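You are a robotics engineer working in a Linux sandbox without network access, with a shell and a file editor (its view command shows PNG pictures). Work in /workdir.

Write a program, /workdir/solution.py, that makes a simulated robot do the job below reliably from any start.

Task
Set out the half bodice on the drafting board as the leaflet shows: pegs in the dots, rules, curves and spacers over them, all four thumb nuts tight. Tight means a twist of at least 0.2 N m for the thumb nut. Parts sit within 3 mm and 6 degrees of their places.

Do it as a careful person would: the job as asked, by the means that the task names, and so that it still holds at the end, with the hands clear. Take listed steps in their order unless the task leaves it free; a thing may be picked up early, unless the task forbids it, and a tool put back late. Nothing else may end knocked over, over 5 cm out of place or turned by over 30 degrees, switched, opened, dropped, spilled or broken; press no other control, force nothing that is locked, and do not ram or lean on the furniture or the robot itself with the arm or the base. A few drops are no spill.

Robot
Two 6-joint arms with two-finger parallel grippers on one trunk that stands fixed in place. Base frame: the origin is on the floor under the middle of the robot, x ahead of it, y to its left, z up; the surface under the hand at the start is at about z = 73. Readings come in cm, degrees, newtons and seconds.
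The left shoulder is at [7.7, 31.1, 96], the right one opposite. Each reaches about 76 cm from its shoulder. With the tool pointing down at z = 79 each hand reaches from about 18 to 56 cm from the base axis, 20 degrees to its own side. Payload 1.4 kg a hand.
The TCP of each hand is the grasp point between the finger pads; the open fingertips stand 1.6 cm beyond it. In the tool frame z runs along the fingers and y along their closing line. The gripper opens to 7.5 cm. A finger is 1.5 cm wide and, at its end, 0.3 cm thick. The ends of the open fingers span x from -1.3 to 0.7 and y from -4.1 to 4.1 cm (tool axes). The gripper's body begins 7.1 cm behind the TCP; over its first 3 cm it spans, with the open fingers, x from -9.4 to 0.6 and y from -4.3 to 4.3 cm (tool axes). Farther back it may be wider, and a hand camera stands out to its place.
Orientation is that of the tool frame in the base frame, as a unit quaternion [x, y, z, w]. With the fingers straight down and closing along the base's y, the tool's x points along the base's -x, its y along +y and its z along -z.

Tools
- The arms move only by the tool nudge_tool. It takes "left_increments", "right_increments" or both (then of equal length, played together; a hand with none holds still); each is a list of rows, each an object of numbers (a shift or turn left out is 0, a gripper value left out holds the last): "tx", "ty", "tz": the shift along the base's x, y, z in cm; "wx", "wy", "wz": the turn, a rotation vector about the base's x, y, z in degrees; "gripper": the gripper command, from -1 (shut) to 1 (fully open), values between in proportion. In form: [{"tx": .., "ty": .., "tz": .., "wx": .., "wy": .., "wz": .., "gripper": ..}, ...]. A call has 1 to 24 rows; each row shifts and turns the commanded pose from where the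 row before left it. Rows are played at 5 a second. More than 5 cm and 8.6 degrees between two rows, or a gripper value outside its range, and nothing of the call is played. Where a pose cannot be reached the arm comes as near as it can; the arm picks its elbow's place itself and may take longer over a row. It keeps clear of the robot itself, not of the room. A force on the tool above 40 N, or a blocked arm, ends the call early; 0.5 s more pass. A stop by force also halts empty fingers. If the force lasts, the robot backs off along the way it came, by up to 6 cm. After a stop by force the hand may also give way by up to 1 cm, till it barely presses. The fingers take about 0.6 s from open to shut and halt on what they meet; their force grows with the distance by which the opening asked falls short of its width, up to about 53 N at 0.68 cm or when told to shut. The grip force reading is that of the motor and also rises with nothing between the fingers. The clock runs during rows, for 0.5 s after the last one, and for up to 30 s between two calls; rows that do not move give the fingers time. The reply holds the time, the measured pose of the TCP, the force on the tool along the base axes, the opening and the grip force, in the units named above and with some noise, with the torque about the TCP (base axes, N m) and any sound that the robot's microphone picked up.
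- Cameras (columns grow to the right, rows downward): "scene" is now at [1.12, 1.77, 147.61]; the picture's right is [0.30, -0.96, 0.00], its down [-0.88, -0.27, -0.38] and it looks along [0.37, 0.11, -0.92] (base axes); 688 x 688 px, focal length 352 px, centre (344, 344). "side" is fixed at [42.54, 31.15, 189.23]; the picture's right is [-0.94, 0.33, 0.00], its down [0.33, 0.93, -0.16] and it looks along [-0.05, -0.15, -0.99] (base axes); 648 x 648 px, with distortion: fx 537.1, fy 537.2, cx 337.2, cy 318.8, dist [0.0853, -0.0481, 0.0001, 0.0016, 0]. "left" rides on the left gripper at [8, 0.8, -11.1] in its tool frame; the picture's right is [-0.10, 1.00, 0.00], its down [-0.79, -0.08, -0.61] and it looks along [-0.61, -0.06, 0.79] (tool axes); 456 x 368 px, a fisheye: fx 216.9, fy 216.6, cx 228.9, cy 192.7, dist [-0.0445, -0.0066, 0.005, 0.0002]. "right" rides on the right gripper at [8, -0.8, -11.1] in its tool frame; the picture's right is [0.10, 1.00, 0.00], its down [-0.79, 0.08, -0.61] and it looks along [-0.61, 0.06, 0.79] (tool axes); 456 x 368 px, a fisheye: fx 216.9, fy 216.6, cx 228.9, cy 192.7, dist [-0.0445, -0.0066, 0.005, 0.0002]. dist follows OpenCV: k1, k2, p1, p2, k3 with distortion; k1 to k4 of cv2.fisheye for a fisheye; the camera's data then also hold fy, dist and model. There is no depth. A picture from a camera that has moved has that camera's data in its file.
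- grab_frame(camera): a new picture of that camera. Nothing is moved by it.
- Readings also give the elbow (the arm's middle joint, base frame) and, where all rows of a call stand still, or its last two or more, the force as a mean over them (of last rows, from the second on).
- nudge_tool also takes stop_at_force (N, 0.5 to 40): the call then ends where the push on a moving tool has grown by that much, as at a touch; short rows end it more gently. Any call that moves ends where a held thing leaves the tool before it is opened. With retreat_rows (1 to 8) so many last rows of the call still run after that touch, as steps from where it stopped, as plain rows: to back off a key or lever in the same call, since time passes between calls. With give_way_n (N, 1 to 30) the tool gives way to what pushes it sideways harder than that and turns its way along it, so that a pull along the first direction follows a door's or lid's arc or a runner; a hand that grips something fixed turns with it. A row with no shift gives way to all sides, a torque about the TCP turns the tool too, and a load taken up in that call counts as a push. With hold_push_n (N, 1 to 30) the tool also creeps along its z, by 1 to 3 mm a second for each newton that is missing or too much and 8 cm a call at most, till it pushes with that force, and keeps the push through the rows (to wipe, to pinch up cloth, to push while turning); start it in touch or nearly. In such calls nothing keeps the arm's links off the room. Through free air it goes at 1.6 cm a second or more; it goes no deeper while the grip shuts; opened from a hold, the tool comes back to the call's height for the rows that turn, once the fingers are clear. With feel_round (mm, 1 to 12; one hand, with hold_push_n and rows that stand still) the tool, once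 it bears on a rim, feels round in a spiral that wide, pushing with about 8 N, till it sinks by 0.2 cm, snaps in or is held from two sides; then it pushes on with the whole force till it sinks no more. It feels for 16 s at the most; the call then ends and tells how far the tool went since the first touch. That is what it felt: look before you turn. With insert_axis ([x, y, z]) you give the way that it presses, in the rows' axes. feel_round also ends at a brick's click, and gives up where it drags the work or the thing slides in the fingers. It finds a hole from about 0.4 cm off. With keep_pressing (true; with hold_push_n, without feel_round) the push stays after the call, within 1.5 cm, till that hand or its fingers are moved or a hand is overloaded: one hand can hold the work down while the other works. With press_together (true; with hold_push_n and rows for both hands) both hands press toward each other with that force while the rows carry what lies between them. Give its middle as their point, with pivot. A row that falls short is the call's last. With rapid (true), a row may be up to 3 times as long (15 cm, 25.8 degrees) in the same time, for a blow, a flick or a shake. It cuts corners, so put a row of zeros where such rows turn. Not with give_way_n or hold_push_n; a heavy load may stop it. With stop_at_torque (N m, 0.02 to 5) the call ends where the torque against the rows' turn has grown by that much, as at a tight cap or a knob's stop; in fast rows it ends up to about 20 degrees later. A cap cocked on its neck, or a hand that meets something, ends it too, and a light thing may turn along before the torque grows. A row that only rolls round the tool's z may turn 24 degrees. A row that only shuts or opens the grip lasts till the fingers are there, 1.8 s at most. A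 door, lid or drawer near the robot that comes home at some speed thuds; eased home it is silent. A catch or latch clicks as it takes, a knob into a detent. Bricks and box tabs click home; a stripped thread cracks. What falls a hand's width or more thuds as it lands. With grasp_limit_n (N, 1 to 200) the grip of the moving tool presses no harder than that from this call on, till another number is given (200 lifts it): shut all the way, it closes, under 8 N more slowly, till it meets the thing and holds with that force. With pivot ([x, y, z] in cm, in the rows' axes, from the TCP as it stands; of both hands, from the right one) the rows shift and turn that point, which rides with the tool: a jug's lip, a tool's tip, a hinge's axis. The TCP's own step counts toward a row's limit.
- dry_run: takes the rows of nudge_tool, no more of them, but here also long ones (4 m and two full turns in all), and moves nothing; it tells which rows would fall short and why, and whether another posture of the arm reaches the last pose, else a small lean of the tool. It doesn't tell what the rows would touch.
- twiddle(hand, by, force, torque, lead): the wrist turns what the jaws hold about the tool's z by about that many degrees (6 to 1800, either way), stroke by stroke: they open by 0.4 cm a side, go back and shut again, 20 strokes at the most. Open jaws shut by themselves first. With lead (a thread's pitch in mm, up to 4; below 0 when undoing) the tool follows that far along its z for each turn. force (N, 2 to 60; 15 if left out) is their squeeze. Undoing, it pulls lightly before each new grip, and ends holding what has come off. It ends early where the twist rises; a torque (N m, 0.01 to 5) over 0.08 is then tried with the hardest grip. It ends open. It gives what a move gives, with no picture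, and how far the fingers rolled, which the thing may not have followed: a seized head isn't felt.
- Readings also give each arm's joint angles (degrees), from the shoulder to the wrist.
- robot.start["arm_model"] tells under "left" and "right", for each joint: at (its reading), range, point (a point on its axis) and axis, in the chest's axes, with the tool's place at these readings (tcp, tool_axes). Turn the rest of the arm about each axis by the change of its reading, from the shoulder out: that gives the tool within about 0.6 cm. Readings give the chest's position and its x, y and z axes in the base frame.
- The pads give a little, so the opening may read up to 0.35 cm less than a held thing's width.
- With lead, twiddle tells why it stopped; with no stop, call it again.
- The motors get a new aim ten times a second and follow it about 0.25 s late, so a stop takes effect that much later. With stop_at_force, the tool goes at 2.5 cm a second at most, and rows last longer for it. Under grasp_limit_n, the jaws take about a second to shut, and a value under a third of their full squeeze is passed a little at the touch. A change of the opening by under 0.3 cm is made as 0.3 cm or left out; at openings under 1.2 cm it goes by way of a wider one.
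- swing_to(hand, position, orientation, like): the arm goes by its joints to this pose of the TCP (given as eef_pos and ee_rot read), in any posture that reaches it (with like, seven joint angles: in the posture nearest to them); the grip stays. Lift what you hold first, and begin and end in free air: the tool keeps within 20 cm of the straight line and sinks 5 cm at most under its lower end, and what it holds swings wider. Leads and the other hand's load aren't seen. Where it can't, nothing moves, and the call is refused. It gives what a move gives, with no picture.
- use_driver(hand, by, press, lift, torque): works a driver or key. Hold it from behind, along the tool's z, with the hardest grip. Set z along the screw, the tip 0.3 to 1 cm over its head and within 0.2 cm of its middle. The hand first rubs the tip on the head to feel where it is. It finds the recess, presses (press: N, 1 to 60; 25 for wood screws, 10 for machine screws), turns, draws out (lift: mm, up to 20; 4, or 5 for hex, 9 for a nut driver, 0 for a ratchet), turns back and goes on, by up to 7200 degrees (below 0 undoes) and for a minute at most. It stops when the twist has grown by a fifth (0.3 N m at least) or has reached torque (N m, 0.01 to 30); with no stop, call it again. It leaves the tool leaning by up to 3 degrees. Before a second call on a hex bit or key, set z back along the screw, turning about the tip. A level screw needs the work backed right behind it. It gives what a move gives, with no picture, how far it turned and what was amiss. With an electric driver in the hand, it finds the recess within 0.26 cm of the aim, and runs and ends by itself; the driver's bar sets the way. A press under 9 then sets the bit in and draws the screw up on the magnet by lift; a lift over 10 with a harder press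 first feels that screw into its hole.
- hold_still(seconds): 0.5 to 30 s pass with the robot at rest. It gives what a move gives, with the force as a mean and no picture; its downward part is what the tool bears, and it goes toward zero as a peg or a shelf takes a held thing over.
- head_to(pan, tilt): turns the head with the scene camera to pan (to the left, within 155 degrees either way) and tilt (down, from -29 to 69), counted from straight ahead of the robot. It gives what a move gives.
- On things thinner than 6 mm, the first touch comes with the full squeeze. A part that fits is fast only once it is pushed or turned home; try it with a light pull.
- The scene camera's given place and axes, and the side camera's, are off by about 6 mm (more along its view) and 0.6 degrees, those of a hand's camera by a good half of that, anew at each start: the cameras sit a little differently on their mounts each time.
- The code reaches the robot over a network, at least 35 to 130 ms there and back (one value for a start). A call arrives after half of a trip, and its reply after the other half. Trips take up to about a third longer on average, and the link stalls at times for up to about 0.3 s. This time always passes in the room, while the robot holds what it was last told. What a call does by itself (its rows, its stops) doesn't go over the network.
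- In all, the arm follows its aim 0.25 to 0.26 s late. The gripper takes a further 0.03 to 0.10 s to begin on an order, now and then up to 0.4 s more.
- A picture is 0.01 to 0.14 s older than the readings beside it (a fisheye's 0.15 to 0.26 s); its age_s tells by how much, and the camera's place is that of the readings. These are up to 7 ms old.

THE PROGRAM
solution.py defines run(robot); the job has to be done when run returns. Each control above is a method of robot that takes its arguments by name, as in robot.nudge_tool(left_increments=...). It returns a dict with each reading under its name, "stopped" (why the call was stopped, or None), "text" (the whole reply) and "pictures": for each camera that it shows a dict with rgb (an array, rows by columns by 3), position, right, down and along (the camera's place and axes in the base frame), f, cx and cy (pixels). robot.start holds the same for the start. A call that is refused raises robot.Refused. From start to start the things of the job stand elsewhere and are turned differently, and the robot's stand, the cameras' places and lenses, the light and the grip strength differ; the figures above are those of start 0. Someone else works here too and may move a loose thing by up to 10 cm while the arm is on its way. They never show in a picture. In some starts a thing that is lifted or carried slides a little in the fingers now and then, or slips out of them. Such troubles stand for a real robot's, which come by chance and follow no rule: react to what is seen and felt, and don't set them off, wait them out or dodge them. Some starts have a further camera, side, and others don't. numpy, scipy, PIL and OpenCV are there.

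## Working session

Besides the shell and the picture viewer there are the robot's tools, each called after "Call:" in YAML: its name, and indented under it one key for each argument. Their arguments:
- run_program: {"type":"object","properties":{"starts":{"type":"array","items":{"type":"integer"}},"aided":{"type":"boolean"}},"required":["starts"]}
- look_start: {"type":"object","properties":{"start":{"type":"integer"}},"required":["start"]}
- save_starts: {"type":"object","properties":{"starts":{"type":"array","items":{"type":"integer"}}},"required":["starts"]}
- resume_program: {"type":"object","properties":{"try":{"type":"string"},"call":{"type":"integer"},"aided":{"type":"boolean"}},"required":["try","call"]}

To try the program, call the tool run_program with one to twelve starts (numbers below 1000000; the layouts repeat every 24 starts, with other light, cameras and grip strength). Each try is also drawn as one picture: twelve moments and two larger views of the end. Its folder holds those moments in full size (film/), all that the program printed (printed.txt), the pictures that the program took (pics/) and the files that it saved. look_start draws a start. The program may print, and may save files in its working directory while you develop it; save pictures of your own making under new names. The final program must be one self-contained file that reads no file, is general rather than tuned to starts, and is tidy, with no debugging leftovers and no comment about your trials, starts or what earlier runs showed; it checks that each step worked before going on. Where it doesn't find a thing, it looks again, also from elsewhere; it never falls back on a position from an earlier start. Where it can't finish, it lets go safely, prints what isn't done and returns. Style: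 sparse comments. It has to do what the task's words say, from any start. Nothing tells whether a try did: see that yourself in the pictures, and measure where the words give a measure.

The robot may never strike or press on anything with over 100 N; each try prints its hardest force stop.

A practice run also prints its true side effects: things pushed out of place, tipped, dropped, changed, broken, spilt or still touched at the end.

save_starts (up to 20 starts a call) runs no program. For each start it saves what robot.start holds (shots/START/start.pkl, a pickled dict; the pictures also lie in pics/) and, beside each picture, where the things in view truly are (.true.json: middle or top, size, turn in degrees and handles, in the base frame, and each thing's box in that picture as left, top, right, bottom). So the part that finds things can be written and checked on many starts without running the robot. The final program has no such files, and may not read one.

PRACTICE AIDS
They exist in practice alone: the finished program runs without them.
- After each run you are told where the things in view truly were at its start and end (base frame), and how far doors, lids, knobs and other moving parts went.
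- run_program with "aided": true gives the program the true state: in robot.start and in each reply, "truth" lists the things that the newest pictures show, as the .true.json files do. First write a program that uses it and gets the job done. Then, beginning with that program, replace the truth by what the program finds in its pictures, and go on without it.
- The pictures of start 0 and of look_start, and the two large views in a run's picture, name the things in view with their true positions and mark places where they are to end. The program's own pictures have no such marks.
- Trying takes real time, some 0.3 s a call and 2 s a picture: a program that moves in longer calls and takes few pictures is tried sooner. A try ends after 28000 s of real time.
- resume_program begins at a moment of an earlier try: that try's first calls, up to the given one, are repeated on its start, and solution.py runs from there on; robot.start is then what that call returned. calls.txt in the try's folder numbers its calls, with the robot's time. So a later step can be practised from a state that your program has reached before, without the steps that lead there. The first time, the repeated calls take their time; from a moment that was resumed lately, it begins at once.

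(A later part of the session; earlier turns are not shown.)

View /workdir/start0/pics/000_scene.png

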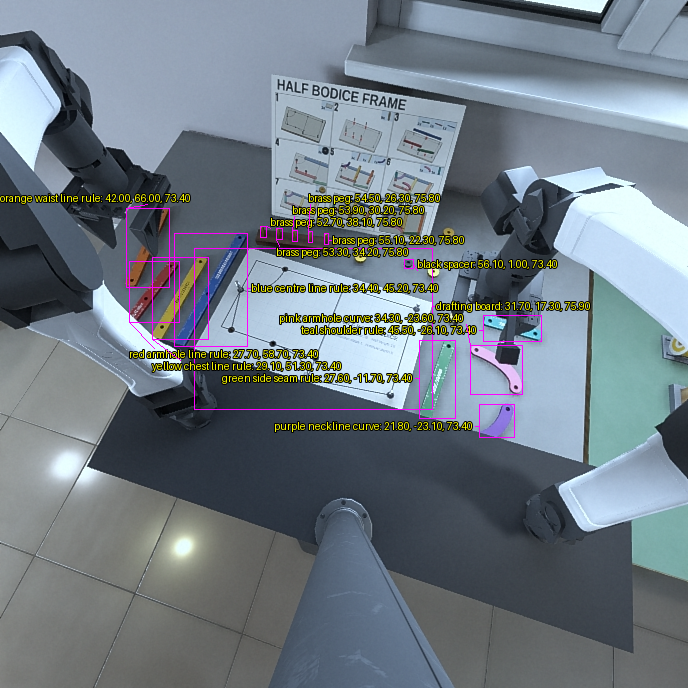

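```bash
cd /workdir && cat an37.py | head -60; grep -n "dip\|down\|MISSED\|TRUTH\|aim" runs/031_start12/notes.txt | sed -n '150,230p' | cut -c1-200
```

```text
from vn import *
ims=[]
for st in range(2,13):
    run=f'031_start{st}';G,N,TR=pickle.load(open(f'runs/{run}/notes.pkl','rb'));P=pics(run);arms,ck=arms_of(run);done=set()
    L={}
    for l in open(f'runs/{run}/notes.txt'):
        w=l.split()
        if len(w)>6 and w[3]=='sight' and w[5]=='spacer': L[int(w[4][1:])]=float(w[6])
    for tag,m,place,op,name,T in N[::-1]:
        if tag!='sight' or name!='spacer' or m in done: continue
        done.add(m);p=Picture(loadpic(P[m]));p.place=place;known=shift(T[:3,3]+(.3,-.2,0))
        t0=time.time();g=sorted(find_spacers(p,known,4),key=lambda g:apart(g,known));t0=time.time()-t0
        r=[]
        for guess in g[:2]:
            F,share,count,left=p.fit_part(SPACER,guess,guess@lift(.8),(rad(.2),rad(.2),1e-4,.4,.4,.03),(6,4,2.5,1.5),72.9)
            r.append('%.2f %s'%(share,((F-T)[:2,3]*10).round(1)))
        if L[m]<.8: print(st,m,'old',L[m],len(g),r,'%.1fs'%t0)
        else: ims.append((share:=float(r[0].split()[0]) if r else 0,r[:1]))
print(sorted(ims)[:12],len(ims))
370:c656 t1069 w925 aim step [-3.92 -1.05 -0.61] miss 29.34 over 2.45
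373:c659 t1072 w928 aim step [ 0.05 -0.02 -0.07] miss 0.27 over 0.82
374:c662 t1076 w934 dip 0.45 [ 2.49 -0.86  0.29 -0.06  3.28 -1.6 ] [-2.7, 1.7, 1.5]
375:c663 t1078 w938 down 1.10 [0.16 0.53] [-0.13  0.19  0.21] [2.8, 1.5, 4.6]
376:c664 t1079 w943 down 0.69 [ 0.02 -0.38] [-0.35  0.19  0.18] [0.6, 0.5, 9.2]
377:c665 t1081 w947 down 0.67 [ 0.02 -0.37] [-0.33  0.18  0.17] [0.7, -1.3, 12.2]
378:c666 t1081 w947 MISSED yellow
379:c666 t1081 w947 TRUTH yellow [([33.0, 14.9, 77.3], -179.0, 4)]
382:c668 t1083 w951 aim step [-3.9  -0.4  -1.08] miss 28.65 over 2.47
385:c671 t1086 w954 aim step [ 0.37  0.29 -0.05] miss 2.71 over 0.78
388:c675 t1091 w957 aim step [ 0.04  0.04 -0.05] miss 0.33 over 0.88
389:c679 t1097 w968 dip 0.21 [ 1.92 -0.07 -1.51  0.9   0.8  -0.48] [-2.2, 1.0, 5.1]
390:c680 t1097 w969 MISSED yellow
391:c680 t1097 w969 TRUTH yellow [([32.8, 14.9, 78.7], -179.0, 3)]
394:c682 t1099 w972 aim step [-4.48 -0.74 -0.21] miss 31.19 over 2.46
397:c685 t1102 w974 aim step [-0.83 -0.34  0.3 ] miss 5.41 over 0.84
400:c693 t1114 w981 aim step [-0.08  0.05 -0.06] miss 0.56 over 0.66
401:c697 t1119 w991 dip 0.13 [-0.41 -0.09 -1.84  1.23  1.54 -0.36] [-3.7, 1.5, 5.1]
402:c698 t1119 w991 MISSED yellow
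403:c698 t1119 w991 TRUTH yellow [([33.2, 15.0, 78.8], -179.0, 1)]
409:c705 t1130 w1000 down 0.06 [ 0.17 -0.39] [ 0.07 -0.06 -0.04] [0.4, -0.5, 2.5]
410:c706 t1131 w1005 down -0.06 [ 0.18 -0.26] [ 0.06 -0.05 -0.02] [-0.3, -2.0, 5.9]
419:c723 t1164 w1036 aim step [-2.91 -0.09 -0.15] miss 21.15 over 2.33
422:c726 t1167 w1039 aim step [-0.19  0.5   0.02] miss 1.84 over 0.65
425:c731 t1174 w1043 aim step [ 0.04 -0.12 -0.06] miss 0.50 over 0.71
426:c734 t1178 w1050 dip 0.58 [ 2.87 -1.47  0.94 -0.77  4.15 -2.28] [-1.9, 0.8, 2.2]
427:c735 t1180 w1054 down 0.88 [-0.67  0.58] [-0.41 -0.2   0.2 ] [6.4, 0.0, 2.4]
428:c736 t1181 w1059 down 0.75 [-1.13 -0.32] [-0.6 -0.1  0.2] [0.5, 1.5, 10.1]
429:c737 t1181 w1059 MISSED yellow
430:c737 t1181 w1059 TRUTH yellow [([33.0, 15.1, 77.3], -179.0, 4)]
433:c739 t1183 w1063 aim step [-4.12 -0.08 -0.54] miss 30.64 over 2.38
436:c742 t1187 w1066 aim step [-0.43  0.38 -0.09] miss 2.89 over 0.91
439:c744 t1188 w1067 aim step [ 0.01 -0.11 -0.02] miss 0.40 over 0.86
440:c747 t1193 w1073 dip 0.47 [ 2.13 -1.08 -0.14 -0.33  2.85 -1.82] [-2.3, 1.8, 1.6]
441:c748 t1194 w1077 down 1.14 [-1.6 -0.2] [-0.68  0.12  0.12] [1.3, 2.3, 4.9]
442:c749 t1196 w1082 down 0.80 [-1.49 -0.16] [-0.67  0.11  0.1 ] [2.6, 1.5, 10.1]
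443:c750 t1198 w1086 down 0.72 [-1.65 -0.48] [-0.77  0.16  0.11] [2.1, 1.8, 11.7]
444:c751 t1198 w1087 MISSED yellow
445:c751 t1198 w1087 TRUTH yellow [([33.0, 15.1, 77.3], -179.0, 4)]
448:c753 t1200 w1091 aim step [-4.02 -0.24 -1.2 ] miss 30.59 over 2.03
451:c756 t1203 w1094 aim step [ 0.01  0.56 -0.45] miss 2.84 over 0.85
454:c758 t1205 w1096 aim step [-0.04  0.11  0.05] miss 0.47 over 0.93
455:c762 t1211 w1106 dip 0.54 [ 3.62 -0.59  1.18 -0.39  4.02 -2.03] [-1.3, 0.1, 1.0]
456:c763 t1213 w1111 down 0.91 [-1.29  0.55] [-0.42  0.01  0.23] [6.0, 0.1, 2.1]
457:c764 t1214 w1116 down 0.65 [-1.87 -0.57] [-0.44  0.23  0.15] [0.7, 2.9, 10.6]
458:c765 t1216 w1120 down 0.64 [-1.87 -0.58] [-0.45  0.24  0.15] [0.6, 3.8, 13.1]
459:c766 t1216 w1121 MISSED yellow
460:c766 t1216 w1121 TRUTH yellow [([33.0, 15.0, 77.3], -179.0, 4)]
463:c768 t1218 w1125 aim step [-4.57 -0.48 -0.73] miss 33.13 over 2.33
466:c771 t1221 w1128 aim step [-0.23  0.01 -0.16] miss 1.68 over 0.81
469:c776 t1228 w1132 aim step [-0.15  0.04 -0.1 ] miss 1.10 over 0.79
472:c789 t1248 w1145 aim step [-0.29  0.16 -0.04] miss 1.76 over 0.83
475:c794 t1254 w1149 aim step [-0.07 -0.07  0.04] miss 0.56 over 0.79
476:c797 t1259 w1156 dip 0.54 [ 1.76 -0.86 -0.34 -0.18  2.66 -1.79] [-3.2, 1.6, 0.9]
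477:c798 t1261 w1160 down 0.95 [-0.5   0.59] [-0.32  0.06  0.07] [2.2, 1.1, 5.1]
478:c799 t1262 w1164 down 0.69 [-1.01 -0.31] [-0.53  0.17  0.07] [2.4, 0.7, 11.4]
479:c800 t1264 w1169 down 0.66 [-1.03 -0.34] [-0.53  0.18  0.07] [2.4, 0.8, 13.5]
480:c801 t1264 w1169 MISSED yellow
481:c801 t1264 w1169 TRUTH yellow [([33.0, 15.0, 77.3], -179.0, 4)]
484:c803 t1266 w1173 aim step [-4.31  0.23 -1.03] miss 30.22 over 2.35
487:c806 t1269 w1176 aim step [-0.24  0.01 -0.19] miss 1.79 over 0.90
490:c811 t1276 w1180 aim step [-0.03  0.01  0.05] miss 0.17 over 0.86
491:c815 t1281 w1190 dip 0.28 [ 1.14 -0.03 -1.83  0.82  0.66 -0.67] [-1.9, 1.8, 3.7]
492:c816 t1283 w1194 down 1.14 [-0.7   0.55] [-0.37  0.26  0.18] [1.7, 0.2, 4.5]
493:c817 t1285 w1199 down 0.68 [-1.04 -0.2 ] [-0.34  0.24  0.16] [1.5, 0.9, 11.1]
494:c818 t1286 w1203 down 0.65 [-1.04 -0.19] [-0.34  0.24  0.16] [-0.2, 1.7, 13.2]
495:c819 t1286 w1204 MISSED yellow
496:c819 t1286 w1204 TRUTH yellow [([33.0, 15.1, 77.3], -179.0, 4)]
499:c821 t1288 w1208 aim step [-4.3  -0.36 -1.  ] miss 29.73 over 2.33
502:c824 t1292 w1210 aim step [-0.14 -0.4   0.31] miss 2.03 over 0.86
505:c828 t1297 w1214 aim step [-0.07 -0.07 -0.05] miss 0.54 over 0.81
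506:c832 t1302 w1224 dip 0.49 [ 2.32 -1.33  0.27 -0.37  3.21 -2.02] [-1.2, 0.3, 1.9]
507:c833 t1304 w1229 down 1.01 [-1.1  -0.38] [-0.54  0.36  0.27] [2.1, 1.2, 5.6]
508:c834 t1306 w1233 down 0.67 [-0.96 -0.62] [-0.67  0.4   0.22] [2.6, 0.3, 13.3]
509:c835 t1307 w1238 down 0.65 [-0.91 -0.53] [-0.64  0.41  0.11] [0.1, -0.2, 15.3]
510:c836 t1307 w1239 MISSED yellow
511:c836 t1307 w1239 TRUTH yellow [([33.0, 15.1, 77.3], -179.0, 4)]
514:c838 t1309 w1243 aim step [-3.9   0.15 -1.4 ] miss 26.63 over 2.48
517:c841 t1313 w1245 aim step [ 0.11  0.25 -0.38] miss 1.59 over 0.89
520:c847 t1321 w1251 aim step [-0.02 -0.01 -0.01] miss 0.15 over 0.93
521:c851 t1327 w1263 dip 0.24 [ 2.24 -0.25 -1.42  0.66  0.65 -0.82] [-3.3, 1.4, 4.8]
```

```bash
cd /workdir && grep -h " confirm " runs/031_*/notes.txt | awk '{print $6,$7,$8,$9,$10,$11,$12,$13,$14,$15,$16,$17,$18}' | sort -k2 -n | head -40; grep -c " confirm " runs/031_*/notes.txt | paste -sd' '; grep -h " board " runs/031_*/notes.txt | awk '{print ($0 ~ /None/)?"none":"ok"}' | sort | uniq -c
```

```text
purple 0.39 44 True [ 0.64 0.9 -0.6 ] [0.02 0.62 0.66] 
spacer 0.52 16 True [-0.2 0.07 -0.64] [-0.01 -0.03 -0. ]  
spacer 0.52 16 True [-0.26 0.37 -0.4 ] [-0.01 -0.02 0. ] 
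spacer 0.52 16 True [-0.52 -0.03 -0.55] [ 0.01 -0.05 0. ] 
spacer 0.55 17 True [-0.1 -0.01 -0.73] [-0.03 -0.04 0. ]  
spacer 0.63 19 True [ 0.06 -0.19 -0.68] [ 0. -0.07 0. ]
spacer 0.67 20 True [ 0.66 0.44 -1.02] [-0.14 -0.02 0. ] 
peg 0.72 18 True [ 0.1 -0.15 -0.5 ] [ 0.03 -0.06 0.
peg 0.72 18 True [ 0.2 -0.28 -0.41] [ 0.02 -0.05 -0. ]
peg 0.72 18 True [ 0.31 0.68 -0.26] [-0.05 0.11 0. ] 
spacer 0.72 34 True [ 0.75 -0.95 -0.09] [ 0.03 -0.01 -0. ]
spacer 0.72 34 True [ 1.33 0.42 -1.31] [-0.08 0.08 0. ] 
green 0.73 113 True [ 0.8 1.03 -0.69] [-0.07 -0.44 -0.11]  
pink 0.74 81 True [-1.31 0.79 -0.23] [-0.27 -0.1 0.25]   
purple 0.75 77 True [ 0.78 1.7 -2. ] [0.65 0.19 0.16] 
peg 0.76 19 True [-0.18 -0.1 -0.16] [-0.08 -0.13 -0. ]  
spacer 0.76 32 True [-0.03 1.29 -0.68] [-0.14 -0.04 0. ]  
spacer 0.77 23 True [ 0.14 -0.09 -0.87] [ 0.05 0.1 -0. ]
spacer 0.77 36 False [ 0.41 1.56 -0.83] [-0.2 0.01 -0. ] 
spacer 0.77 36 True [ 1.81 0.44 -0.78] [ 0.07 0.24 -0. ]
spacer 0.77 36 True [ 2.46 0.78 -0.55] [-0.02 0.39 -0. ] 
spacer 0.77 36 True [-1.63 1.95 -0.82] [-0.06 -0.47 0. ]  
spacer 0.79 37 True [-0.72 0.1 0.16] [-0.18 0.03 0. ]  
green 0.80 71 True [ 0.01 -0.67 -1.03] [ 0.01 0.17 -0.15] 
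green 0.80 78 True [-0.16 -0.29 -0.31] [-0.08 0.51 -0.29]   
peg 0.80 20 True [ 0.25 -0.43 -0.36] [ 0.07 0.04 -0. ]
peg 0.80 20 True [-0.17 -0.21 -0.75] [0.17 0.08 0. ]  
peg 0.80 20 True [-0.18 -0.59 -0.41] [ 0.1 -0.02 0. ] 
spacer 0.80 24 True [-0.12 -0.51 -0.24] [ 0.11 -0.03 -0. ] 
green 0.81 125 True [ 0.02 -0.01 0.16] [ 0.12 -0.53 0.04] 
pink 0.81 94 True [-0.42 1.14 -0.52] [-0.16 0.1 -0.54]   
pink 0.81 94 True [-1.21 0.33 -1.05] [0.18 0.2 0.05]   
spacer 0.81 38 False [-0.28 2.52 -0.58] [-0.08 0.04 -0. ]  
spacer 0.81 38 True [-1.72 -0.17 -0.65] [ 0.07 -0.17 0. ] 
teal 0.81 90 True [1.06 0.14 2.3 ] [1.66 0.39 0.21]  
nut 0.82 45 False [-1.77 0.67 3.98] [-0.35 0.1 -0. ]  
spacer 0.83 39 True [ 0.2 1.93 -1. ] [-0.28 0.07 -0. ]
spacer 0.83 39 True [-2.46 0.66 -0.79] [-0.16 -0.87 -0. ]  
nut 0.84 46 True [-1.39 -0.46 3.19] [ 0.04 0.28 -0. ] 
peg 0.84 21 True [ 0.03 -0.33 -0.43] [ 0.1 0.19 -0. ]
runs/031_start1/notes.txt:4 runs/031_start10/notes.txt:10 runs/031_start11/notes.txt:19 runs/031_start12/notes.txt:12 runs/031_start2/notes.txt:19 runs/031_start3/notes.txt:18 runs/031_start4/notes.txt:10 runs/031_start5/notes.txt:10 runs/031_start6/notes.txt:10 runs/031_start7/notes.txt:17 runs/031_start8/notes.txt:10 runs/031_start9/notes.txt:1
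    239 none
   1450 ok
```

```bash
cd /workdir && grep -n -B3 -A12 "SHORT" runs/031_start11/notes.txt | grep -v " held \| board " | cut -c1-200 | tail -70
```

```text
880-c1454 t2194 w2198 strokes 10.00 200.00
881-c1455 t2199 w2205 back [ 0.1  -0.22 -0.18] 2.70
882-c1456 t2202 w2223 STOP stopped in row 7 (right hand): the torque grew by the amount asked; the commanded pose is now the measured one
883:c1456 t2202 w2223 SHORT left_eef_pos: [7.65, 59.97, 97.66]
884-c1456 t2202 w2223 cw 59.28 [ 0.2  -0.42 -0.3 ] 2.70 [1.3, 1.3, 0.6] [-0.17, 0.02, -0.2]
885-c1457 t2205 w2231 back [ 0.11 -0.27 -0.16] 2.58
886-c1471 t2222 w2329 tighten [0.06, 0.12, 0.08, 0.07, 0.07, 0.08, 0.09, 0.09, 0.07, 0.06, 0.09, 0.1, 0.1, 0.09]
887-c1472 t2225 w2347 cw 254.59 [-0.1   0.   -0.14] 2.58 [4.1, 3.0, 0.3] [-0.08, -0.25, 0.05]
888-c1473 t2230 w2356 back [ 0.22 -0.22 -0.15] 2.70
889-c1477 t2234 w2362 confirm #1477 nut 0.82 45 False [-1.77  0.67  3.98] [-0.35  0.1  -0.  ]
890-c1477 t2234 w2362 CHECKPOINT
891-c1477 t2234 w2363 PLAN the thumb nut at the side point right True 2.10 tilt 0.00 [ 29.  66.  55.  57.  -3. -47.] [57. 39. 96. 42. -3. -9.]
892-c1481 t2240 w2365 sight #1481 nut 0.84 46 [0.02 0.02] moved [ 1.81 -2.08] 0.00
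893-c1483 t2243 w2367 sight #1483 nut 0.80 44 [0.01 0.02] moved [-1.21 -0.29] 0.00
894-c1485 t2246 w2369 grip nut off [-2.74 -0.28 -0.27] width 2.70
--
981-c1613 t2491 w2813 dip 0.62 [ 1.17 -0.03] [-4.8, -11.2, 4.3]
982-c1614 t2495 w2830 thread 0.42 [-0.28  1.43] [2.6, 5.6, 0.5] [0.0, -0.07, 0.06]
983-c1614 t2495 w2830 strokes 10.00 200.00
984:c1618 t2504 w2837 SHORT left_eef_pos: [7.67, 59.5, 98.07]
985:c1619 t2505 w2837 SHORT left_eef_pos: [7.67, 59.5, 98.07]
986-c1619 t2505 w2837 back [0.08 0.1  1.2 ] 3.76
987-c1619 t2505 w2837 TROUBLE the nut is not on its stud
988-c1626 t2521 w2846 stock [('nut', None)]
989-c1626 t2521 w2846 CHECKPOINT
990-c1626 t2521 w2846 TROUBLE nothing for the thumb nut at the under point is in sight and in reach
991-c1627 t2521 w2848 stock [('nut', None)]
992-c1627 t2521 w2848 CHECKPOINT
993-c1627 t2521 w2848 TROUBLE nothing for the thumb nut at the under point is in sight and in reach
994-c1628 t2521 w2850 stock [('nut', None)]
995-c1628 t2521 w2850 CHECKPOINT
996-c1628 t2521 w2850 TROUBLE nothing for the thumb nut at the under point is in sight and in reach
997-c1629 t2521 w2851 stock [('nut', None)]
```

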